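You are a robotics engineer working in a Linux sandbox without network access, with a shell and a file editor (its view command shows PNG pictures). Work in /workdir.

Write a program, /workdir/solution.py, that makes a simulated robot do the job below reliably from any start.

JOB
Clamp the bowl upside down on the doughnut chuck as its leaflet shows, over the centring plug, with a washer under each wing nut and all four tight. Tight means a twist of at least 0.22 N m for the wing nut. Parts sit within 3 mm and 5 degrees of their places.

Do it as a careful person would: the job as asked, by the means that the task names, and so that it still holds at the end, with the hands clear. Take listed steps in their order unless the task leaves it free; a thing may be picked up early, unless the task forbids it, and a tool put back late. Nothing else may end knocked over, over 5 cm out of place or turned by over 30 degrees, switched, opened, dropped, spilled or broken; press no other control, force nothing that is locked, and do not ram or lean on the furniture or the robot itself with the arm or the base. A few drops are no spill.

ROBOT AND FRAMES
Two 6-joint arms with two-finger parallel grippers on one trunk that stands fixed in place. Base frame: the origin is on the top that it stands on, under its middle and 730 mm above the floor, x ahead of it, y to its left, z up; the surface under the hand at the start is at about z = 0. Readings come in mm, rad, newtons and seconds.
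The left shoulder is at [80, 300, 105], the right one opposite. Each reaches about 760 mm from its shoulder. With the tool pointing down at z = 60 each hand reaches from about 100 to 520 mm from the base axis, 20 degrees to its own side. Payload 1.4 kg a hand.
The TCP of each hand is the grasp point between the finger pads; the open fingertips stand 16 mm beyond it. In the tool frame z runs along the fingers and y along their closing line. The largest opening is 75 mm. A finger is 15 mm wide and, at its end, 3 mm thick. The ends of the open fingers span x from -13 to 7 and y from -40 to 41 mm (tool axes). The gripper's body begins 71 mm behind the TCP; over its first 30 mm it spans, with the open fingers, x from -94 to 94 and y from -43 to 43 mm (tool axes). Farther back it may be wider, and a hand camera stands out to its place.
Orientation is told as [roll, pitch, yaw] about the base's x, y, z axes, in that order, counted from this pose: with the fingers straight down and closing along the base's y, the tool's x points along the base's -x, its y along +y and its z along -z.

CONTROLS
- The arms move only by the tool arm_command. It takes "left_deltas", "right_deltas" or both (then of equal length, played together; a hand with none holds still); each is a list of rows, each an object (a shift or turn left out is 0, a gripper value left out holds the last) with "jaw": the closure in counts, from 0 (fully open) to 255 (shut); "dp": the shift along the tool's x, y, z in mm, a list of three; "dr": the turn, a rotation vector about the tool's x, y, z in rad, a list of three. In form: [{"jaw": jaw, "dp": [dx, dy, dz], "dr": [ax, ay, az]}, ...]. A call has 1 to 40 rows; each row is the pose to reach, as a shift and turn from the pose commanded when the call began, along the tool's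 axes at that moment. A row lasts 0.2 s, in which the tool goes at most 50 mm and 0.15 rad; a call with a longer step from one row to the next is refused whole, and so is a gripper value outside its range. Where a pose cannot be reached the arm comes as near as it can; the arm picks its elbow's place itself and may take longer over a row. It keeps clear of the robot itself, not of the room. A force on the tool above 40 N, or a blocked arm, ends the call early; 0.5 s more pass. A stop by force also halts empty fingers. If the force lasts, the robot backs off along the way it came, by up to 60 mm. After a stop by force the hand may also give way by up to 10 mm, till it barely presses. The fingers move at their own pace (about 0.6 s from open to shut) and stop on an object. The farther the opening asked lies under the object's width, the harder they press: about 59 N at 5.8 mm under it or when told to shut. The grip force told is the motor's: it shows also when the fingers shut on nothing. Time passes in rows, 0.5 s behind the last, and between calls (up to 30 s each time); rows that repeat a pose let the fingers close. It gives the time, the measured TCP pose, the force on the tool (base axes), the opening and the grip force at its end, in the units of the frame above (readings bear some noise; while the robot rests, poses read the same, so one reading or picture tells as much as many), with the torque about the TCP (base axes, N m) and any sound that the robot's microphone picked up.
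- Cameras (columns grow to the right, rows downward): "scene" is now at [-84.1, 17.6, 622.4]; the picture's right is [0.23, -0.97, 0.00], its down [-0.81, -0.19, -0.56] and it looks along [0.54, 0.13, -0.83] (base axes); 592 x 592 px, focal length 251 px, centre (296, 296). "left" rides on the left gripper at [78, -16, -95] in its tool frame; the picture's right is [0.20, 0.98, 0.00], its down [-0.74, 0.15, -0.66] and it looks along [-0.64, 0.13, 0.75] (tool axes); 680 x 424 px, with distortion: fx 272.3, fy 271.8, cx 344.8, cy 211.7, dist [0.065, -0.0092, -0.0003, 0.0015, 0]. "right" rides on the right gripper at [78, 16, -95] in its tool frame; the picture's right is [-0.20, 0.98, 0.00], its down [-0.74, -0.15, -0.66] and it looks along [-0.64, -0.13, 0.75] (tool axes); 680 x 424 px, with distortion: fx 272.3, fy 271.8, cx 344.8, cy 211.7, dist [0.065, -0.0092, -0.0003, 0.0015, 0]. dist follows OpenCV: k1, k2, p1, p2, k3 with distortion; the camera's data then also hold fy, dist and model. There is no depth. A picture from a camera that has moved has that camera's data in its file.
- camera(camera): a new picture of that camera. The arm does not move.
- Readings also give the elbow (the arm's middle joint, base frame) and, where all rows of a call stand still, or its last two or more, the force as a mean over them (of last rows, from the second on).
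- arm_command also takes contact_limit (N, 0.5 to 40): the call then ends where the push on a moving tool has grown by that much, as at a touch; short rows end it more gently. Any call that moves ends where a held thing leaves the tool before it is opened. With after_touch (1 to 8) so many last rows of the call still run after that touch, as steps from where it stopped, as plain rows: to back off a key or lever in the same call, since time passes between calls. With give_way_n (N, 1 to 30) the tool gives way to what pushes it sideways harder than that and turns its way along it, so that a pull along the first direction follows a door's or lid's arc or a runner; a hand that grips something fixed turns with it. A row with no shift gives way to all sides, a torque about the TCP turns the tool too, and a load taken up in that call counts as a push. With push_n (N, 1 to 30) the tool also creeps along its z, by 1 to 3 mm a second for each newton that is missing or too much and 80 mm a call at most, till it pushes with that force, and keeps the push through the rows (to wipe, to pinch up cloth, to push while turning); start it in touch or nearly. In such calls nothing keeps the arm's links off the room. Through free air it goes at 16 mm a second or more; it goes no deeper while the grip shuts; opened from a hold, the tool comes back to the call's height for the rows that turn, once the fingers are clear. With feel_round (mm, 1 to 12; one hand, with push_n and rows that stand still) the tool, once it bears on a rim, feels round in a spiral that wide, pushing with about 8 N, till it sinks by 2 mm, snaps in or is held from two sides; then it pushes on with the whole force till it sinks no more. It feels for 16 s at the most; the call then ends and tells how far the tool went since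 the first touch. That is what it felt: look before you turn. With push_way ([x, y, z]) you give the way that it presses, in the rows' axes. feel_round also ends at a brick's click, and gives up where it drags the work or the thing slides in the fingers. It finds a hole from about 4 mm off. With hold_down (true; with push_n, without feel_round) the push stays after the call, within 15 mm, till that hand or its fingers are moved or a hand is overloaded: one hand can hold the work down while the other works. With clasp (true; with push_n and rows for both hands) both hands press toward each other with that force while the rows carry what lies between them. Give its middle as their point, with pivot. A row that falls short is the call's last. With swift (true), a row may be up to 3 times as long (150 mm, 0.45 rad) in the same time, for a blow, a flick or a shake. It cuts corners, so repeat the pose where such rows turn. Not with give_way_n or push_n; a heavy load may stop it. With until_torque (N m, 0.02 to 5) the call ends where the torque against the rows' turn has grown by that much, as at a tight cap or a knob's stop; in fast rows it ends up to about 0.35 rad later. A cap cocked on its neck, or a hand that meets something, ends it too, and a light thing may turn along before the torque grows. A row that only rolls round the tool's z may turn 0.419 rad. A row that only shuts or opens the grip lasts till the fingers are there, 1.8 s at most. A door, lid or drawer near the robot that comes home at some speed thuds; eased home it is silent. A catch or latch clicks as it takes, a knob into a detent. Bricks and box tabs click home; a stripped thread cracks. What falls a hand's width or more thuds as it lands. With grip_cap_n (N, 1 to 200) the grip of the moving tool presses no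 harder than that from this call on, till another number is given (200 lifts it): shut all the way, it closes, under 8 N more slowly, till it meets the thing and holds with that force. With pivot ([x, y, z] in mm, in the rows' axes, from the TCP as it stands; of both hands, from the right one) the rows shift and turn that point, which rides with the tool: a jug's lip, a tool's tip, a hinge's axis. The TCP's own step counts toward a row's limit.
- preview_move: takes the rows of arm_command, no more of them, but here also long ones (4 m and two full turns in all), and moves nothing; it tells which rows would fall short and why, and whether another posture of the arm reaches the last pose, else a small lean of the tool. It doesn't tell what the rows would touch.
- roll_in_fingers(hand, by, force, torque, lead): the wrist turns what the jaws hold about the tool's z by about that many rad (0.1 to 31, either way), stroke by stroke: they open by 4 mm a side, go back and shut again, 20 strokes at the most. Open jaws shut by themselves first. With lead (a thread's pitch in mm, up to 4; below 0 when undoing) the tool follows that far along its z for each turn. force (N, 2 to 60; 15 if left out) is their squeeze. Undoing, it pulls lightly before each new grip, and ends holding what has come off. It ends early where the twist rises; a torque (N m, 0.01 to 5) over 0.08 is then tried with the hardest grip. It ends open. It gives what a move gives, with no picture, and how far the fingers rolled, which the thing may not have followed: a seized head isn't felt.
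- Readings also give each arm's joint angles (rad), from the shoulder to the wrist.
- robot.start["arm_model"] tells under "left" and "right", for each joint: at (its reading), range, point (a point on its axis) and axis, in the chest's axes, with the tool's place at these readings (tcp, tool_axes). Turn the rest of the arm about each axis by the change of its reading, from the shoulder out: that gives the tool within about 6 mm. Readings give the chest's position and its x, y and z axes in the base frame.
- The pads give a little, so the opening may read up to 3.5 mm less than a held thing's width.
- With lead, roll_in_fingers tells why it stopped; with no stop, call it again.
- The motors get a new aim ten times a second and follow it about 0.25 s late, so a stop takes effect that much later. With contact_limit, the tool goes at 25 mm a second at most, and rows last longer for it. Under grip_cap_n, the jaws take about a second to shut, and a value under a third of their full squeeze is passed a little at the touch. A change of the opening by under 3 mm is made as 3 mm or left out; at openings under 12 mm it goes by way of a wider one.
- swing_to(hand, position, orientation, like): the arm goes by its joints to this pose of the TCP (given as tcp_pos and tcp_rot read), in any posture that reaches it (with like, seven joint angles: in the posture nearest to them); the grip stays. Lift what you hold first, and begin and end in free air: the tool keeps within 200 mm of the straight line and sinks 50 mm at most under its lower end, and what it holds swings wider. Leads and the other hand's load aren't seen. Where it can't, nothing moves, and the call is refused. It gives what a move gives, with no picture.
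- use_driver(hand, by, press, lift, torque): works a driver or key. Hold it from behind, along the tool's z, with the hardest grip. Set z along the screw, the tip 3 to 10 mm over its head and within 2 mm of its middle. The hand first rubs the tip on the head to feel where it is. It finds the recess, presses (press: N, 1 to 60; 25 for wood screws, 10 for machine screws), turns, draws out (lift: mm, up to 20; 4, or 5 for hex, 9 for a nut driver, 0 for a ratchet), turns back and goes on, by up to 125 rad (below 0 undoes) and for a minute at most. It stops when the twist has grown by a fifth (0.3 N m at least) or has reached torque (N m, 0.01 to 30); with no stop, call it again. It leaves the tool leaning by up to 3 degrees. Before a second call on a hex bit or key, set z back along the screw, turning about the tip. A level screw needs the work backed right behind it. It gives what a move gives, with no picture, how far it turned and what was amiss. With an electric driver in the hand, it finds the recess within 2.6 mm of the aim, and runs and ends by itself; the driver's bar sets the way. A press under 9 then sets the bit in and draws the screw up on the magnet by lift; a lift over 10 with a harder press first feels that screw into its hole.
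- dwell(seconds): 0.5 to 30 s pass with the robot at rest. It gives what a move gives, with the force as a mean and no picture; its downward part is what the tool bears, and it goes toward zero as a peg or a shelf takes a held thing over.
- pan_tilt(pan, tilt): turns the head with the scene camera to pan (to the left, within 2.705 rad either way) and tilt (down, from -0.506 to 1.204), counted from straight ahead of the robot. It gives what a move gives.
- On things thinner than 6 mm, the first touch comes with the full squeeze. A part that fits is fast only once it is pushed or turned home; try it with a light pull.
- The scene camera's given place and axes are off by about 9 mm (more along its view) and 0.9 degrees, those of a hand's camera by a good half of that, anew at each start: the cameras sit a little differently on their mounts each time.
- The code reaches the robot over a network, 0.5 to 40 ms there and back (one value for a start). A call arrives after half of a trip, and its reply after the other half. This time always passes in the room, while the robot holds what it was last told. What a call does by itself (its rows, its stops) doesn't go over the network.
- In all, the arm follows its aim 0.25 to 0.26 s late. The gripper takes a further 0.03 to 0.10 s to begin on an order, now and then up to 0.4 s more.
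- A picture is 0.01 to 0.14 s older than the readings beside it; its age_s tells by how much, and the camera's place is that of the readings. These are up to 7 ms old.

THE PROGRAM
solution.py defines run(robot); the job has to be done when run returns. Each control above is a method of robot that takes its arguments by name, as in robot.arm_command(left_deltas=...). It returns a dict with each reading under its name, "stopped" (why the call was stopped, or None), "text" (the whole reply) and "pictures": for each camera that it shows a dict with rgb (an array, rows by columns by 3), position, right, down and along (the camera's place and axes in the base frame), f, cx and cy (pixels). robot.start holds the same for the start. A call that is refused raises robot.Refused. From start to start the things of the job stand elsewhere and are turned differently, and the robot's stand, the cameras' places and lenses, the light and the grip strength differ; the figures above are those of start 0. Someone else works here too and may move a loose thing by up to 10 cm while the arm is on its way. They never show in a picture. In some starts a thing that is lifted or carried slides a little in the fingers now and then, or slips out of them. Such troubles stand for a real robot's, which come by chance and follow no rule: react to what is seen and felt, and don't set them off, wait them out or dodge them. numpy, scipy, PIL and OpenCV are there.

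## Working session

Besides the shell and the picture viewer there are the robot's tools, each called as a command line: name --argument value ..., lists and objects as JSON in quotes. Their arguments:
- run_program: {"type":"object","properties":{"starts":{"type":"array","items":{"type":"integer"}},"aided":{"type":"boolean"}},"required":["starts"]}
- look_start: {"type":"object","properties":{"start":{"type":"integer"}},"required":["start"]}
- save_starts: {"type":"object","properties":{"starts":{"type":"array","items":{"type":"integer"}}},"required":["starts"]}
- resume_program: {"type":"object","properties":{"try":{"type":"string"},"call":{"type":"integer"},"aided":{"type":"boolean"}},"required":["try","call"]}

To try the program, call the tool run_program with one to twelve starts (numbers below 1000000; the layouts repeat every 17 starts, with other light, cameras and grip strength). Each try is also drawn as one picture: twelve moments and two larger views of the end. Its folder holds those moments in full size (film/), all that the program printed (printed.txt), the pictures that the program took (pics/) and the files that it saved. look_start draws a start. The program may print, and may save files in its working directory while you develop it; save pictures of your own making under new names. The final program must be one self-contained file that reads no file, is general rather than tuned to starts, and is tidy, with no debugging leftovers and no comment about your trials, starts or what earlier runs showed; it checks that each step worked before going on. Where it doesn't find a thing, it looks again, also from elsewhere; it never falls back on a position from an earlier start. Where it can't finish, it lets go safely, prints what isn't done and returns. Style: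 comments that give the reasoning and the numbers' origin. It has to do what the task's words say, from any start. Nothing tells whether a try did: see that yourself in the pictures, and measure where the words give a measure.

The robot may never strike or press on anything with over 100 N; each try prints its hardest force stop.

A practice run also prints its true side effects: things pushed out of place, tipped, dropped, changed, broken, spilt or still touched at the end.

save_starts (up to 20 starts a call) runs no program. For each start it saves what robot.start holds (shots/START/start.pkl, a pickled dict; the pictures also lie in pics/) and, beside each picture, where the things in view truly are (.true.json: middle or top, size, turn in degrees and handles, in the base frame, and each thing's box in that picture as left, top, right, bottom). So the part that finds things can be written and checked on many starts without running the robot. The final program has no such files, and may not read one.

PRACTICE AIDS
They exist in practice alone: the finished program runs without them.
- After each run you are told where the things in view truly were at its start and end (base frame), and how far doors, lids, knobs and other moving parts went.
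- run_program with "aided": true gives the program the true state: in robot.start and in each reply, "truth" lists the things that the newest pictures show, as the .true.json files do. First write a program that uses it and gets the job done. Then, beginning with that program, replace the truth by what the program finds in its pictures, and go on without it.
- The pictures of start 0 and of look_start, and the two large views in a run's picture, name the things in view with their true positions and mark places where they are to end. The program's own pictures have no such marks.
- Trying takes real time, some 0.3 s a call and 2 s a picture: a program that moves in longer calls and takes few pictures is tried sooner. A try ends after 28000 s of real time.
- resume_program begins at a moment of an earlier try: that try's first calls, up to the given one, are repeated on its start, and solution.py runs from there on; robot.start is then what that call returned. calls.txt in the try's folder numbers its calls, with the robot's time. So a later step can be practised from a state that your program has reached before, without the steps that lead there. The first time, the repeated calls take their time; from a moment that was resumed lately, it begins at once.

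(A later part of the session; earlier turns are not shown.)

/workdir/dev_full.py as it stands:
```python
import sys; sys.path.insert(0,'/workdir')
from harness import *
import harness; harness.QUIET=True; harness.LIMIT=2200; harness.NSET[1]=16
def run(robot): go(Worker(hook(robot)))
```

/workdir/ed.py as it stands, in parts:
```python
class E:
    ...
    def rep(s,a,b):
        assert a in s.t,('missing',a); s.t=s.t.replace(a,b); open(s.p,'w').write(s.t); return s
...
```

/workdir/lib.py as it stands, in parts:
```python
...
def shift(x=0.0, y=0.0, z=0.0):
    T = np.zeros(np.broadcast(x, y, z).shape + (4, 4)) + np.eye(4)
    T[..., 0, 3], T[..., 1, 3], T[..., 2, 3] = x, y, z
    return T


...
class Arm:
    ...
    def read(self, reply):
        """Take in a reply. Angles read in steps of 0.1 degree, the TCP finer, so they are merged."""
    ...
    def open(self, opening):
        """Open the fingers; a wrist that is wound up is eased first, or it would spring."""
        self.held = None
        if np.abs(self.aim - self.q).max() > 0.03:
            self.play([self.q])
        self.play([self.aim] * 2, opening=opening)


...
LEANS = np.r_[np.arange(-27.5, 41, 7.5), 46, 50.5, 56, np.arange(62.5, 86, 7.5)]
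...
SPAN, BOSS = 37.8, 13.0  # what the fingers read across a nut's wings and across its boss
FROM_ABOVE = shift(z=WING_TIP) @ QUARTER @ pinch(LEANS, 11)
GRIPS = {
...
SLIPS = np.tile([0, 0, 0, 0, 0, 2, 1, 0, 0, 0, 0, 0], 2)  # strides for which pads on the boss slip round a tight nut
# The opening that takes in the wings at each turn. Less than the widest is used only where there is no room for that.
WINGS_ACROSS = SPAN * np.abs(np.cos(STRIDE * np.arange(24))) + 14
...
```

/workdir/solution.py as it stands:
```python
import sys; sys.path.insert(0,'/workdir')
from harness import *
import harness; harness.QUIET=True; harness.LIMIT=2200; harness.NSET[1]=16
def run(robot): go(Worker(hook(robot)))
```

```bash
cd /workdir; python3 t69.py runs/063_start49/st/0758.pkl 123 > /tmp/before.txt; cat > /tmp/e.py <<'EOF'
from ed import E
e=E('src/n_nuts.py')
s=open('src/n_nuts.py').read().replace('FROM_ABOVE','TURNING'); open('src/n_nuts.py','w').write(s)
e=E('src/n_nuts.py')
e.rep('''# The opening that takes in the wings''','''# The tool's poses for that, by lean. Fingers that lie nearly level have to reach past the axis, or the boss squeezes out.
TURNING = shift(y=np.clip(LEANS / 10 - 4.5, 0, 3.5)) @ FROM_ABOVE
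# The opening that takes in the wings''')
EOF
PYTHONPATH=. python3 /tmp/e.py; python3 build.py; python3 -c "
from lib import *
print(TURNING[-1].round(2), FROM_ABOVE[-1].round(2))"; python3 t69.py runs/063_start49/st/0758.pkl 123 > /tmp/after.txt; paste -d'\n' <(cut -c1-150 /tmp/before.txt) <(cut -c1-90 /tmp/after.txt)
```

```text
[[ -0.    -1.     0.    -0.  ]
 [ -0.09   0.     1.   -12.3 ]
 [ -1.     0.    -0.09  10.4 ]
 [  0.     0.     0.     1.  ]] [[ -0.    -1.     0.    -0.  ]
 [ -0.09   0.     1.   -15.8 ]
 [ -1.     0.    -0.09  10.4 ]
 [  0.     0.     0.     1.  ]]
[np.float64(7.1), np.float64(9.4), np.float64(25.0), np.float64(20.8)]
[np.float64(7.1), np.float64(9.4), np.float64(25.0), np.float64(20.8)]
0 [580. 111.  94.] flick options 599 0 345 (46, -60) 1.4 0.4
0 [580. 111.  94.] flick options 599 0 345 (46, -60) 1.4 0.4
1 [580.  -2.  94.] flick options 789 1 45 (46, -60) 1.4 0.4
1 [580.  -2.  94.] flick options 789 1 45 (46, -60) 1.4 0.4
   0 ['2.1 arm0 turn7 lean56.0 strides4', '2.1 arm0 turn7 lean56.0 strides4'] right head 75 lean 62 wing 105 F [ 1.   -0.24 -0.18]
   0 ['2.1 arm0 turn7 lean56.0 strides4', '2.1 arm0 turn7 lean56.0 strides4'] right head 7
   15 ['3.1 arm0 turn7 lean56.0 strides5', '3.1 arm0 turn7 lean56.0 strides5'] right head 75 lean 62 wing 120 F [ 1.   -0.24 -0.18]
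   15 ['3.1 arm0 turn7 lean56.0 strides5', '3.1 arm0 turn7 lean56.0 strides5'] right head 
   30 ['3.8 arm0 turn7 lean56.0 strides6', '3.8 arm0 turn7 lean56.0 strides6'] left head -60 lean 58 wing 90 F [ 1.    0.16 -0.3 ]
   30 ['3.7 arm0 turn7 lean56.0 strides6', '3.7 arm0 turn7 lean56.0 strides6'] left head -
   45 ['3.3 arm0 turn7 lean77.5 strides7', '3.3 arm0 turn7 lean77.5 strides7'] left head -55 lean 54 wing 100 F [ 1.    0.11 -0.34]
   45 ['3.3 arm0 turn7 lean77.5 strides7', '3.3 arm0 turn7 lean77.5 strides7'] left head -
   60 ['2.1 arm1 turn7 lean56.0 strides4', '2.1 arm1 turn7 lean56.0 strides4'] left head -40 lean 50 wing 100 F [ 1.   -0.   -0.42]
   60 ['2.1 arm1 turn7 lean56.0 strides4', '2.1 arm1 turn7 lean56.0 strides4'] left head -
   75 ['3.1 arm1 turn7 lean56.0 strides5', '3.1 arm1 turn7 lean56.0 strides5'] left head -25 lean 46 wing 100 F [ 1.    0.09 -0.43]
   75 ['3.1 arm1 turn7 lean56.0 strides5', '3.1 arm1 turn7 lean56.0 strides5'] left head -
   90 ['3.6 arm1 turn7 lean62.5 strides6', '3.6 arm1 turn7 lean62.5 strides6'] left head -10 lean 50 wing 100 F [ 1.   -0.02 -0.37]
   90 ['3.6 arm1 turn7 lean62.5 strides6', '3.6 arm1 turn7 lean62.5 strides6'] left head -
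   105 ['4.3 arm1 turn7 lean77.5 strides8', '4.3 arm1 turn7 lean77.5 strides8'] left head 5 lean 54 wing 100 F [ 1.   -0.14 -0.29]
   105 ['4.3 arm1 turn7 lean77.5 strides8', '4.3 arm1 turn7 lean77.5 strides8'] left head 
   120 ['-3.7 arm1 turn8 lean77.5 strides8', '-3.7 arm1 turn8 lean77.5 strides8'] left head 15 lean 62 wing 105 F [ 1.   -0.24 -0.19]
   120 ['-3.7 arm1 turn8 lean77.5 strides8', '-3.7 arm1 turn8 lean77.5 strides8'] left hea
   135 ['-0.9 arm0 turn19 lean56.0 strides1', '-0.9 arm0 turn19 lean56.0 strides1'] right head 35 lean 46 wing 100 F [ 1.    0.1  -0.45]
   135 ['-0.9 arm0 turn19 lean56.0 strides1', '-0.9 arm0 turn19 lean56.0 strides1'] right 
   150 ['0.1 arm0 turn19 lean56.0 strides2', '0.1 arm0 turn19 lean56.0 strides2'] right head 50 lean 50 wing 100 F [ 1.   -0.01 -0.38]
   150 ['0.1 arm0 turn19 lean56.0 strides2', '0.1 arm0 turn19 lean56.0 strides2'] right he
   165 ['1.1 arm0 turn19 lean56.0 strides3', '1.1 arm0 turn19 lean56.0 strides3'] right head 65 lean 54 wing 100 F [ 1.   -0.13 -0.29]
   165 ['1.1 arm0 turn19 lean56.0 strides3', '1.1 arm0 turn19 lean56.0 strides3'] right he
2 [693.  -3.  94.] flick options 32 0 325 (58, 75) 2.4 0.2
2 [693.  -3.  94.] flick options 32 0 325 (58, 75) 2.4 0.2
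   0 [None, None] right head 50 lean 70 wing 130 F [ 1.   -0.15 -0.18]
   0 [None, None] right head 50 lean 70 wing 130 F [ 1.   -0.15 -0.18]
   15 [None, None] right head 50 lean 70 wing 145 F [ 1.   -0.15 -0.17]
   15 [None, None] right head 50 lean 70 wing 145 F [ 1.   -0.15 -0.17]
   30 [None, None] left head -45 lean 70 wing 75 F [ 1.    0.15 -0.2 ]
   30 [None, None] left head -45 lean 70 wing 75 F [ 1.    0.15 -0.2 ]
   45 [None, None] left head -45 lean 70 wing 90 F [ 1.    0.15 -0.2 ]
   45 [None, None] left head -45 lean 70 wing 90 F [ 1.    0.15 -0.2 ]
   60 ['-2.0 arm1 turn7 lean70.0 strides1', '-2.0 arm1 turn7 lean70.0 strides1'] left head -40 lean 66 wing 100 F [ 1.    0.09 -0.23]
   60 ['-2.0 arm1 turn7 lean70.0 strides1', '-2.0 arm1 turn7 lean70.0 strides1'] left head
   75 ['-1.7 arm1 turn7 lean77.5 strides2', '-1.7 arm1 turn7 lean77.5 strides2'] left head -25 lean 58 wing 100 F [ 1.    0.1  -0.29]
   75 ['-1.8 arm1 turn7 lean77.5 strides2', '-1.8 arm1 turn7 lean77.5 strides2'] left head
   90 ['-9.7 arm1 turn8 lean77.5 strides2', '-9.7 arm1 turn8 lean77.5 strides2'] left head -10 lean 58 wing 100 F [ 1.   -0.2  -0.33]
   90 ['-9.8 arm1 turn8 lean77.5 strides2', '-9.8 arm1 turn8 lean77.5 strides2'] left head
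   105 ['-11.7 arm1 turn9 lean77.5 strides2', None] right head 10 lean 70 wing 95 F [ 1.    0.1  -0.23]
   105 ['-11.8 arm1 turn9 lean77.5 strides2', None] right head 10 lean 70 wing 95 F [ 1.  
   120 [None, None] right head 20 lean 58 wing 100 F [ 1.    0.16 -0.31]
   120 [None, None] right head 20 lean 58 wing 100 F [ 1.    0.16 -0.31]
   135 ['-16.0 arm1 turn12 lean70.0 strides1', None] right head 35 lean 62 wing 100 F [ 1.    0.01 -0.27]
   135 ['-16.0 arm1 turn12 lean70.0 strides1', None] right head 35 lean 62 wing 100 F [ 1.
   150 ['-15.7 arm1 turn12 lean77.5 strides2', None] right head 50 lean 70 wing 100 F [ 1.   -0.14 -0.18]
   150 ['-15.8 arm1 turn12 lean77.5 strides2', None] right head 50 lean 70 wing 100 F [ 1.
   165 [None, None] right head 50 lean 70 wing 115 F [ 1.   -0.14 -0.18]
   165 [None, None] right head 50 lean 70 wing 115 F [ 1.   -0.14 -0.18]
3 [693. 110.  94.] flick options 73 0 335 (50, 75) 1.7 0.2
3 [693. 110.  94.] flick options 73 0 335 (50, 75) 1.7 0.2
   0 ['-9.0 arm0 turn8 lean70.0 strides2', '-9.0 arm0 turn8 lean70.0 strides2'] left head 30 lean 62 wing 150 F [ 1.   -0.47 -0.34]
   0 ['-9.1 arm0 turn8 lean70.0 strides2', '-9.1 arm0 turn8 lean70.0 strides2'] left head 
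   15 ['-11.0 arm0 turn9 lean70.0 strides2', None] left head -55 lean 70 wing 70 F [ 1.    0.36 -0.26]
   15 ['-11.1 arm0 turn9 lean70.0 strides2', None] left head -55 lean 70 wing 70 F [ 1.   
   30 [None, None] left head -45 lean 66 wing 75 F [ 1.    0.2  -0.22]
   30 [None, None] left head -45 lean 66 wing 75 F [ 1.    0.2  -0.22]
   45 ['-16.0 arm0 turn12 lean70.0 strides1', None] left head -45 lean 66 wing 90 F [ 1.    0.2  -0.22]
   45 ['-16.0 arm0 turn12 lean70.0 strides1', None] left head -45 lean 66 wing 90 F [ 1.  
   60 ['-15.0 arm0 turn12 lean70.0 strides2', None] left head -40 lean 62 wing 100 F [ 1.    0.15 -0.26]
   60 ['-15.1 arm0 turn12 lean70.0 strides2', None] left head -40 lean 62 wing 100 F [ 1. 
   75 [None, None] left head -25 lean 54 wing 100 F [ 1.    0.01 -0.35]
   75 [None, None] left head -25 lean 54 wing 100 F [ 1.    0.01 -0.35]
   90 [None, None] left head -10 lean 50 wing 100 F [ 1.    0.06 -0.35]
   90 [None, None] left head -10 lean 50 wing 100 F [ 1.    0.06 -0.35]
   105 [None, None] left head 5 lean 54 wing 100 F [ 1.   -0.08 -0.29]
   105 [None, None] left head 5 lean 54 wing 100 F [ 1.   -0.08 -0.29]
   120 [None, None] left head 15 lean 62 wing 105 F [ 1.   -0.17 -0.24]
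   120 [None, None] left head 15 lean 62 wing 105 F [ 1.   -0.17 -0.24]
   135 [None, None] left head 15 lean 62 wing 120 F [ 1.   -0.18 -0.21]
   135 [None, None] left head 15 lean 62 wing 120 F [ 1.   -0.18 -0.21]
   150 ['-2.0 arm0 turn19 lean70.0 strides1', '-2.0 arm0 turn19 lean70.0 strides1'] left head 15 lean 62 wing 135 F [ 1.   -0.18 -0.21]
   150 ['-2.0 arm0 turn19 lean70.0 strides1', '-2.0 arm0 turn19 lean70.0 strides1'] left h
   165 ['-1.0 arm0 turn19 lean70.0 strides2', '-1.0 arm0 turn19 lean70.0 strides2'] left head 15 lean 62 wing 150 F [ 1.   -0.18 -0.21]
   165 ['-1.1 arm0 turn19 lean70.0 strides2', '-1.1 arm0 turn19 lean70.0 strides2'] left h
```

```bash
cd /workdir; grep -n "TURNING\|FROM_ABOVE" src/*.py | cut -c1-150; cp dev_full.py solution.py
```

```text
src/e_parts.py:117:FROM_ABOVE = shift(z=WING_TIP) @ QUARTER @ pinch(LEANS, 11)
src/e_parts.py:128:    NUT: Grip([(FROM_ABOVE, SPAN, 0)]
src/n_nuts.py:16:TURNING = shift(y=np.clip(LEANS / 10 - 4.5, 0, 3.5)) @ FROM_ABOVE
src/n_nuts.py:209:        costs = np.array([self.costs(arm, pose @ ROUND[:, None] @ TURNING, OVER_NUTS - pose[Z, 3], opening, nut)
src/n_nuts.py:225:            self.approach(arm, pose @ ROUND[turn] @ TURNING[lean], OVER_NUTS - pose[Z, 3], opening)
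src/n_nuts.py:230:        arm.hold = inv(ROUND[turn] @ TURNING[lean])
src/n_nuts.py:274:                arm.hold = inv(ROUND[turn] @ TURNING[lean])
```

run_program --starts '[73,48]'

```text
start 73: the program ran to its end; ended at 968 s after 385 calls; force stops 0; side effects: none; picture: runs/072_start73/film.png
truly, at the start (base frame, mm): centring plug middle [0.0, -549.0, 13.0], turned 157.0 degrees; turned bowl middle [241.0, -631.0, 28.0], turned -84.0 degrees; plywood clamp ring middle [374.0, -143.0, 6.0], turned 162.0 degrees; steel washer middle [91.0, 154.0, 19.0], turned -90.0 degrees; steel washer middle [91.0, 98.0, 19.0], turned -90.0 degrees; steel washer middle [91.0, 42.0, 19.0], turned -90.0 degrees; steel washer middle [91.0, -14.0, 19.0], turned -90.0 degrees; wing nut middle [122.0, 220.0, 6.0], turned 45.0 degrees; wing nut middle [70.0, -81.0, 6.0], turned -41.0 degrees; wing nut middle [160.0, -87.0, 6.0], turned 170.0 degrees; wing nut middle [148.0, -214.0, 6.0], turned -180.0 degrees; ring rest middle [305.0, 100.0, 8.0], turned -90.0 degrees; chuck leaflet middle [470.0, -564.0, 133.0], turned -92.0 degrees; long peg board middle [115.0, 70.0, 11.0], turned -90.0 degrees
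truly, at the end (base frame, mm): centring plug middle [0.0, -549.0, 13.0], turned 157.0 degrees; plywood clamp ring middle [374.0, -143.0, 6.0], turned 162.0 degrees; steel washer middle [91.0, 154.0, 19.0], turned -90.0 degrees; steel washer middle [91.0, 98.0, 19.0], turned -90.0 degrees; steel washer middle [91.0, 42.0, 19.0], turned -90.0 degrees; steel washer middle [91.0, -14.0, 19.0], turned -90.0 degrees; wing nut middle [122.0, 220.0, 6.0], turned 45.0 degrees; wing nut middle [70.0, -81.0, 6.0], turned -41.0 degrees; wing nut middle [160.0, -87.0, 6.0], turned 170.0 degrees; wing nut middle [148.0, -214.0, 6.0], turned -180.0 degrees; long peg board middle [115.0, 70.0, 11.0], turned -90.0 degrees; ring rest middle [305.0, 100.0, 8.0], turned -90.0 degrees
92 SETBACK no washer to be found
134 SETBACK no washer to be found
168 SETBACK no washer to be found
220 SETBACK no washer to be found
264 SETBACK no washer to be found
302 SETBACK no washer to be found
345 SETBACK no washer to be found
385 SETBACK no washer to be found
385 FAILED 3 fitting the plug Traceback (most recent call last):
  File "/workdir/harness.py", line 112, in go
    try: j.persist(*step)
         ~~~~~~~~~^^^^^^^
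  File "/workdir/lib.py", line 2495, in persist
    raise Defeat(reason)
lib.Defeat: no washer to be found

start 48: the program ran to its end; ended at 1545 s after 762 calls; force stops 0; side effects: none; picture: runs/072_start48/film.png
truly, at the start (base frame, mm): centring plug middle [135.0, -448.0, 13.0], turned 165.0 degrees; turned bowl middle [316.0, -623.0, 28.0], turned 99.0 degrees; plywood clamp ring middle [303.0, -194.0, 6.0], turned 39.0 degrees; steel washer middle [170.0, 182.0, 19.0], turned -96.0 degrees; steel washer middle [164.0, 126.0, 19.0], turned -96.0 degrees; steel washer middle [158.0, 71.0, 19.0], turned -96.0 degrees; steel washer middle [152.0, 15.0, 19.0], turned -96.0 degrees; wing nut middle [319.0, -19.0, 6.0], turned 106.0 degrees; wing nut middle [302.0, 239.0, 6.0], turned 35.0 degrees; wing nut middle [307.0, 155.0, 6.0], turned -55.0 degrees; wing nut middle [481.0, 73.0, 6.0], turned -131.0 degrees; ring rest middle [405.0, 100.0, 8.0], turned -90.0 degrees; chuck leaflet middle [577.0, -514.0, 133.0], turned -91.0 degrees; long peg board middle [185.0, 96.0, 11.0], turned -96.0 degrees
truly, at the end (base frame, mm): turned bowl middle [305.0, -386.0, 76.0], turned 130.0 degrees; plywood clamp ring middle [305.0, -386.0, 86.0], turned 0.0 degrees; steel washer middle [248.0, -328.0, 93.0], turned -75.0 degrees; wing nut middle [248.0, -442.0, 105.0], turned 153.0 degrees; wing nut middle [362.0, -328.0, 104.0], turned -53.0 degrees; wing nut middle [362.0, -442.0, 105.0], turned -9.0 degrees; wing nut middle [248.0, -328.0, 104.0], turned -66.0 degrees
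42 lose plug [ 304.51 -385.91   63.78]
42 lose plug [ 304.51 -385.91   63.78]
167 seated plug [ 0.21 -0.79 47.5 ] tilt 0.6 None
195 seated bowl [ 0.4  -1.22 47.96] tilt 0.1 None
218 seated ring [ 0.16 -0.73 79.32] tilt 0.9 None
237 seated washer [56.97 57.22 91.68] tilt 1.2 None
259 seated washer [-56.55  56.81  92.01] tilt 1.0 None
280 seated washer [-56.18 -57.23  92.49] tilt 0.6 None
303 seated washer [ 57.24 -57.52  91.71] tilt 0.6 None
762 FINISHED robot 1545s cpu 219s
```

```bash
cd /workdir; head -120 runs/072_start73/log.txt | cut -c1-160; cat src/j_survey.py
```

```text
6 adopt leaflet 0.62 [ 473.7 -563.2  133. ]
6 adopt ring 0.82 [ 376.14 -136.99    7.47]
6 adopt chuck 0.74 [ 208.09 -385.31    0.01]
6 adopt peg board 0.73 [116.34  70.76  11.01]
6 adopt bowl 0.81 [ 244.11 -631.34   28.  ]
6 adopt plug 0.69 [   2.45 -550.15   12.5 ]
6 adopt ring rest 0.79 [306.15 101.71   8.  ]
6 MARK next 1 after finding the chuck robot 9s cpu 22s
10 look left ring 0.79 peg b 0.72 ring  0.80 | miss
12 look left ring 0.69 peg b 0.80 ring  0.81 | miss
14 look left ring 0.77 chuck 0.58 | miss
16 look left ring 0.89 ring  0.72 chuck 0.57 | miss
19 look left chuck 0.77 leafl 0.65 bowl 0.92 | miss
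21 look left ring  0.73 peg b 0.58 | miss
23 look left ring 0.75 leafl 0.49 | miss
23 MARK next 2 after calibrating the left arm robot 86s cpu 21s
28 look right ring 0.69 chuck 0.77 leafl 0.51 bowl 0.83 | miss
30 look right ring 0.68 chuck 0.77 leafl 0.54 bowl 0.84 | miss
32 look right plug 0.60 | miss
34 look right plug 0.58 | miss
37 look right ring 0.83 chuck 0.68 ring  0.43 | miss
39 look right chuck 0.78 leafl 0.55 bowl 0.85 plug 0.56 | miss
41 look right plug 0.71 | miss
41 MARK next 3 after calibrating the right arm robot 145s cpu 13s
41 close look peg board [115.79  68.88   0.16]
44 look left ring 0.70 ring  0.77 peg b 0.82 | miss
44 close look peg board [115.41  68.32   0.17]
46 look left ring  0.74 peg b 0.64 | miss
46 close look washer [139.43 -15.64  18.32]
48 look left ring 0.75 ring  0.54 peg b 0.86 | miss washe washe washe washe
48 close look washer [139.33  40.36  18.25]
50 look left ring 0.73 ring  0.59 peg b 0.64 | miss washe washe washe washe
50 close look washer [139.43 -15.64  18.32]
52 look left ring 0.71 ring  0.77 peg b 0.59 | miss washe washe washe washe
52 find washer
52 search washer
55 look right ring 0.76 chuck 0.59 leafl 0.53 | miss
55 search washer
57 look right chuck 0.63 bowl 0.84 | miss
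57 search washer
60 look left ring 0.60 chuck 0.85 leafl 0.62 peg b 0.67 | miss
60 search washer
63 look right chuck 0.76 leafl 0.58 | miss
63 search washer
65 look right plug 0.64 | miss
65 search washer
67 look right leafl 0.55 bowl 0.83 | miss
67 search washer
69 look right ring 0.55 chuck 0.67 peg b 0.62 | miss ring 
69 search washer
71 look right ring 0.61 | miss ring 
71 search washer
71 search washer
73 look right bowl 0.86 plug 0.59 | miss ring 
73 search washer
76 look left chuck 0.83 leafl 0.61 bowl 0.87 peg b 0.65 | miss ring 
76 search washer
78 look left ring 0.67 ring  0.67 | miss
78 search washer
78 search washer
81 look right ring  0.59 peg b 0.83 | miss
81 search washer
81 search washer
83 look right chuck 0.81 bowl 0.79 | miss
83 search washer
83 search washer
83 search washer
85 look right plug 0.61 | miss
85 search washer
85 search washer
85 search washer
90 look left chuck 0.80 ring  0.84 peg b 0.71 | miss
90 search washer
92 look left ring  0.68 | miss
92 search washer
92 SETBACK no washer to be found
94 close look peg board [115.61  68.63   0.25]
96 look left chuck 0.69 ring  0.60 peg b 0.84 | miss
96 close look peg board [116.41  68.18   0.23]
98 look left ring  0.69 peg b 0.70 | miss
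98 close look washer [140.36 -15.57  18.27]
100 look left peg b 0.90 | miss washe washe washe
100 close look washer [140.17  40.43  18.28]
103 look right ring  0.57 peg b 0.66 | miss washe washe washe washe
103 close look washer [140.36 -15.57  18.27]
105 look right ring  0.47 peg b 0.61 | miss washe washe washe washe
105 find washer
105 search washer
105 search washer
110 look left | miss
110 search washer
110 search washer
110 search washer
112 look left ring  0.71 ring 0.71 chuck 0.82 peg b 0.86 | miss
112 search washer
112 search washer
112 search washer
112 search washer
112 search washer
115 look right chuck 0.61 bowl 0.84 plug 0.59 | miss
115 search washer
118 look left | miss
118 search washer
120 look left ring  0.72 chuck 0.71 peg b 0.69 | miss
120 search washer
123 look right leafl 0.51 | miss
123 search washer
123 search washer
125 look right chuck 0.64 bowl 0.77 plug 0.68 | miss
125 search washer
125 search washer
128 look left ring 0.80 | miss
128 search washer
130 look left ring  0.83 | miss
130 search washer
130 search washer
130 search washer
132 look left | miss
132 search washer
132 search washer


# ---------------------------------------------------------------- knowing where everything is

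# In the order in which they hide each other least.
STOCK = {LEAFLET: 1, RING: 1, CHUCK: 1, BOARD: 1, BOWL: 1, PLUG: 1, REST: 1, WASHER: 4, NUT: 4}
SPOTS = np.array([(x, y, 0) for x in range(-50, 900, 50) for y in range(-750, 751, 50)], float)


class Survey(Lookout):
    """Keeps the list of things true: sights them in every picture, and searches for those that are missing."""

    def __init__(self, robot):
        super().__init__(robot)
        self.leads = []                   # (merit, kind, pose) of what may be a missing thing
        self.seen = np.zeros(len(SPOTS))  # how well each spot of the bench has been searched
        self.lost_at = {}                 # where a kind was last known to be
        self.decoys = []                  # where something looked like a missing thing from one side only

    def enter(self, kind, pose, spread):
        self.things.append(Thing(kind, pose, spread))
        self.calibration.enter(self.things[-1])
        return self.things[-1]

    def revise(self, thing, pose, spread):
        """Note that a thing has been moved to a pose."""
        thing.pose, thing.guess, thing.spread, thing.sights = pose, pose, np.array(spread), []
        self.calibration.enter(thing)

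    def renew(self, thing):
        """Enter a thing anew, as one that may have been nudged since it was seen."""
        self.things.remove(thing)
        return self.enter(thing.kind, thing.pose, (2.5, 2.5, 0.6, 0.03, 0.03, 0.1 if thing.kind.turns else 1e-3))

    def lose(self, thing):
        if thing in self.things:
            self.things.remove(thing)
            self.note_loss(thing.kind, thing.middle)

    def note_loss(self, kind, point):
        self.lost_at[kind] = point * [1, 1, 0]
        self.seen[:] = 0

    def missing(self, kind):
        return STOCK[kind] - len(self.all_of(kind)) - sum(arm.held is kind for arm in self.arms.values())

    def record(self, shot, thing, fit):
        shot.fits[thing] = fit
        self.calibration.add(shot.eye, thing.kind, thing, fit)
        thing.misses = 0
        if shot.eye.name != "scene":
            thing.sights.append(unit(thing.middle - place(self.camera(shot))))

    def adopt(self, shot, kind, fit):
        """Enter a thing that was spotted, as resting on a level surface."""
        pose = self.camera(shot) @ fit.pose
        if kind.give is FLAT:
            pose = level(pose)
            pose[Z, 3] = self.floor_under(place(pose))
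        thing = self.enter(kind, pose, kind.spread(40, 1.0))
        self.record(shot, thing, fit)
        self.calibration.adjust()
        return thing

    def sight(self, shot, thing):
        """Fit a known thing near where it should show. Bare bench gives a support near 0.1, clutter 0.3."""
        kind, blockers = thing.kind, self.blockers(shot, thing)
        guess, spread = self.calibration.expect(shot.eye, kind, thing.pose, thing)
        distance = np.linalg.norm(apply(guess, [kind.shape.middle]))
        shown = shot.view.trace(kind.shape, guess, blockers, 60)[-1]
        if distance > (300 if kind.small else 1000 if shot.eye.name == "scene" else 650) or shown < (0.35 if kind.small else 0.2):
            return
        doubt = np.sqrt(np.trace(spread[:3, :3]))
        fit = shot.view.locate(kind, [guess], spread, blockers, self.rng, tries=4 if doubt > 2 else 2)
        if fit and fit.merit > (0.28 if kind is NUT and doubt < 4 else 0.42):
            self.record(shot, thing, fit)
            if doubt > 4:
                self.calibration.adjust()
        elif shown > 0.75 and distance < 450:
            thing.misses += 1

    def look(self, arm=None):
        """Take a picture and learn from it where things are, where they have gone, and where to look for them."""
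        shot = self.shoot(arm)
        for thing in sorted(self.things, key=lambda thing: (thing.kind.small, -len(thing.sights))):
            self.sight(shot, thing)
            if thing.misses >= 3 and not (thing.done or thing.kind.small or thing.kind in (CHUCK, LEAFLET)):
                self.lose(thing)
        if shot.fits:
            self.calibration.adjust(1)
        return shot

    def note_leads(self, shot, kinds):
        for kind in kinds:
            if self.missing(kind) > 0:
                self.leads += [(fit.merit, kind, self.camera(shot) @ fit.pose) for fit in self.spot_anywhere(shot, kind)]

    def look_at(self, target, distances, unlike=()):
        """Look at a point with a hand's camera: from high above, where bare metal shows bright, but unlike earlier sights."""
        for farther in (1, 1.4, 2):
            options = []
            for arm in self.arms.values():
                if arm.held is None:
                    q, sight = self.viewpoints(arm, target, np.multiply(distances, farther), 45)
                    alike = np.max(sight @ np.reshape([*unlike, UP], (-1, 3)).T, axis=1, initial=-1)
                    cost = (np.arccos(-sight[:, Z]) + 1.5 * np.maximum(0.5 - np.arccos(alike.clip(-1, 1)), 0)
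                            + 0.04 * np.linalg.norm(q - arm.q, axis=1))
                    options += [(cost[k], arm, q[k]) for k in np.argsort(cost)[:1]]
            if options:
                _, arm, q = min(options, key=lambda option: option[0])
                self.travel(arm, q, opening=OPEN, margin=35)
                return self.look(arm)
        return None

    def look_closely(self, kind, pose, unlike=()):
        return self.look_at(apply(pose, [kind.shape.middle])[0], (175, 215) if kind.small else (230, 300), unlike)

    def check(self, thing, sights=1):
        """Look at a thing until it has been seen so often; lose it if three pictures do not show it."""
        tried = list(thing.sights)
        for _ in range(sights + 2):
            if len(thing.sights) >= sights or thing not in self.things:
                break
            shot = self.look_closely(thing.kind, thing.pose, tried)
            if shot:
                tried.append(unit(thing.middle - place(self.camera(shot))))
        if not thing.sights:
            self.lose(thing)
        return thing in self.things

    def search_further(self, kind):
        """Look at the part of the bench that is likeliest to hold the kind and has been searched least."""
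        known = np.array([thing.middle for thing in self.things])
        near = self.lost_at.get(kind, np.median(known, axis=0))
        reach = np.min([np.linalg.norm(SPOTS - place(T), axis=1) for T in SHOULDER.values()], axis=0)
        likely = np.exp(-np.linalg.norm(SPOTS - near, axis=1) / 250) * (reach < 780) * (distance_to(self.obstacles(top=False), SPOTS) > 0)
        apart = np.linalg.norm(SPOTS[:, None] - SPOTS, axis=2)
        best = np.argmax(np.exp(-(apart / 110) ** 2) @ (likely * np.exp(-self.seen)))
        shot = self.look_at(SPOTS[best], (260, 330))
        self.seen += np.exp(-(apart[best] / 80) ** 2)
        return shot

    def note_searched(self, shot):
        points = apply(inv(self.camera(shot)), SPOTS)
        shown = shot.view.in_sight(points, self.blockers(shot), border=20)
        self.seen += 3 * shown * (self.camera(shot)[Z, 3] / np.linalg.norm(points, axis=1)) ** 8

    def spot_anywhere(self, shot, kind):
        """A nut may lie on the peg board, and what has been lost may have fallen on anything."""
        fits = self.spot(shot, kind)
        for thing in self.things:
            if (kind in self.lost_at or (kind, thing.kind) == (NUT, BOARD)) and thing.kind in FLOORS and thing in shot.fits:
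                floor = thing.pose[Z, 3] + FLOORS[thing.kind]
                fits += [fit for fit in self.spot(shot, kind, floor)
                         if abs(self.floor_under(place(self.camera(shot) @ fit.pose)) - floor) < 1]
        return sorted(fits, key=lambda fit: -fit.merit)

    def find(self, kind):
        """Search for one more thing of a kind: follow the best lead, or else look where no picture has looked."""
        for _ in range(24):
            self.leads = [(merit, k, pose) for merit, k, pose in self.leads if merit > (0.33 if k is NUT else 0.45)
                          and all(np.linalg.norm(place(pose) - thing.middle) > 1.3 * k.shape.radius for thing in self.all_of(k))]
            mine = [lead for lead in self.leads if lead[1] is kind]
            if mine:
                pose = max(mine, key=lambda lead: lead[0])[2]
                shot = self.look_closely(kind, pose)
            else:
                shot = self.search_further(kind)
            found = []
            if shot:
                self.note_searched(shot)
                self.note_leads(shot, [other for other in (BOARD, BOWL, PLUG, REST) if other is not kind])
                for fit in self.spot_anywhere(shot, kind):
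                    at = self.camera(shot) @ fit.pose
                    if fit.merit > (0.45 if kind is NUT else 0.58) and np.linalg.norm(place(fit.pose)) < (270 if kind.small else 450):
                        taken = [thing.middle for thing in self.all_of(kind)] + self.decoys
                        if self.missing(kind) > 0 and all(np.linalg.norm(place(at) - point) > kind.shape.radius for point in taken):
                            found.append(self.adopt(shot, kind, fit))
                    else:
                        self.leads.append((fit.merit, kind, at))
            for thing in found:
                if kind.small and self.check(thing, 2) and len(thing.sights) < 2:
                    self.things.remove(thing)
                    self.decoys.append(thing.middle)
            if mine:
                self.leads = [lead for lead in self.leads if lead[1] is not kind or np.linalg.norm(place(lead[2] - pose)) > 25]
            if self.missing(kind) <= 0:
                return
        self.decoys = []
        raise Setback(f"no {kind.name} to be found")

    def take_stock(self):
        """See to it that all things of the job are known."""
        for kind in (RING, CHUCK, BOARD, BOWL, PLUG, WASHER, NUT):
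            if kind is WASHER and self.missing(kind) > 0:
                self.look_at_pegs()
            if self.missing(kind) > 0:
                self.find(kind)

    def look_at_pegs(self):
        """Which pegs hold washers? The board may have been moved, so it is all looked at afresh."""
        board = self.all_of(BOARD)[0]
        self.things = [thing for thing in self.things if thing is not board and not
                       (thing.kind is WASHER and abs(thing.pose[Z, 3] - PEG_SHOULDER) < 3)]
        if not self.check(self.enter(BOARD, board.pose, BOARD.spread(10, 0.1)), 2):
            self.find(BOARD)
        hoped, tried = [self.enter(WASHER, self.all_of(BOARD)[0].pose @ shift(x, y, PEG_SHOULDER), (1.5, 1.5, 0.5, 0.02, 0.02, 1e-3))
                        for x, y, _ in PEGS], []
        for washer in hoped * 2:
            if not washer.sights and washer.misses < 2:
                shot = self.look_closely(WASHER, washer.pose, tried)
                tried += [unit(washer.middle - place(self.camera(shot)))] if shot else []
        self.things = [thing for thing in self.things if thing.sights or thing not in hoped]

    def overview(self):
        """Find the large things with the head's camera, before and after the arms have made way."""
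        shots = [self.develop(self.robot.start["pictures"]["scene"], None)]
        for arm in self.arms.values():
            arm.follow([np.r_[arm.q[0], PARKED[1:]], PARKED])
        for pans in ((0.45, -0.45), (0, 0.9, -0.9)):
            for pan in pans:
                self.robot.pan_tilt(pan=pan, tilt=0.95)
                shots.append(self.shoot())
            for kind, enough in ((LEAFLET, 0.42), (RING, 0.6), (CHUCK, 0.55), (BOARD, 0.6), (BOWL, 0.6), (PLUG, 0.65), (REST, 0.55)):
                if self.missing(kind):
                    fits = [(fit, shot) for shot in shots for fit in self.spot(shot, kind, count=4)]
                    fits.sort(key=lambda pair: -pair[0].merit)
                    self.leads += [(fit.merit, kind, self.camera(shot) @ fit.pose) for fit, shot in fits]
                    if fits and fits[0][0].merit > enough:
                        thing = self.adopt(fits[0][1], kind, fits[0][0])
                        for shot in shots:
                            if thing not in shot.fits:
                                self.sight(shot, thing)
            if not (self.missing(LEAFLET) or self.missing(CHUCK)):
                return
        raise Setback("the chuck and its leaflet are not to be seen")

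    def calibrate(self, arm):
        """Look at the large things nearest to the arm from postures as unlike each other as can be."""
        postures = [arm.q]
        for count, rank in enumerate((0, 0, 1, 1, 2, 0, 1)):
            large = sorted((thing for thing in self.things if thing.kind in (CHUCK, RING, BOARD, BOWL, PLUG)),
                           key=lambda thing: np.linalg.norm(thing.middle - place(SHOULDER[arm.side])))
            for farther in (1, 1.4, 2):
                q, _ = self.viewpoints(arm, large[rank % len(large)].middle, np.multiply((230, 320), farther), 50)
                if len(q) > 5:
                    novelty = np.linalg.norm(q[:, None] - postures, axis=2).min(axis=1)
                    postures.append(q[np.argmax(novelty) if count else np.argmin(novelty)])
                    self.travel(arm, postures[-1], opening=30 if count == 1 else OPEN, margin=50)
                    shot = self.look(arm)
                    if count > 2:
                        self.note_leads(shot, (RING, BOARD, BOWL, PLUG, REST, NUT))
                    break
```

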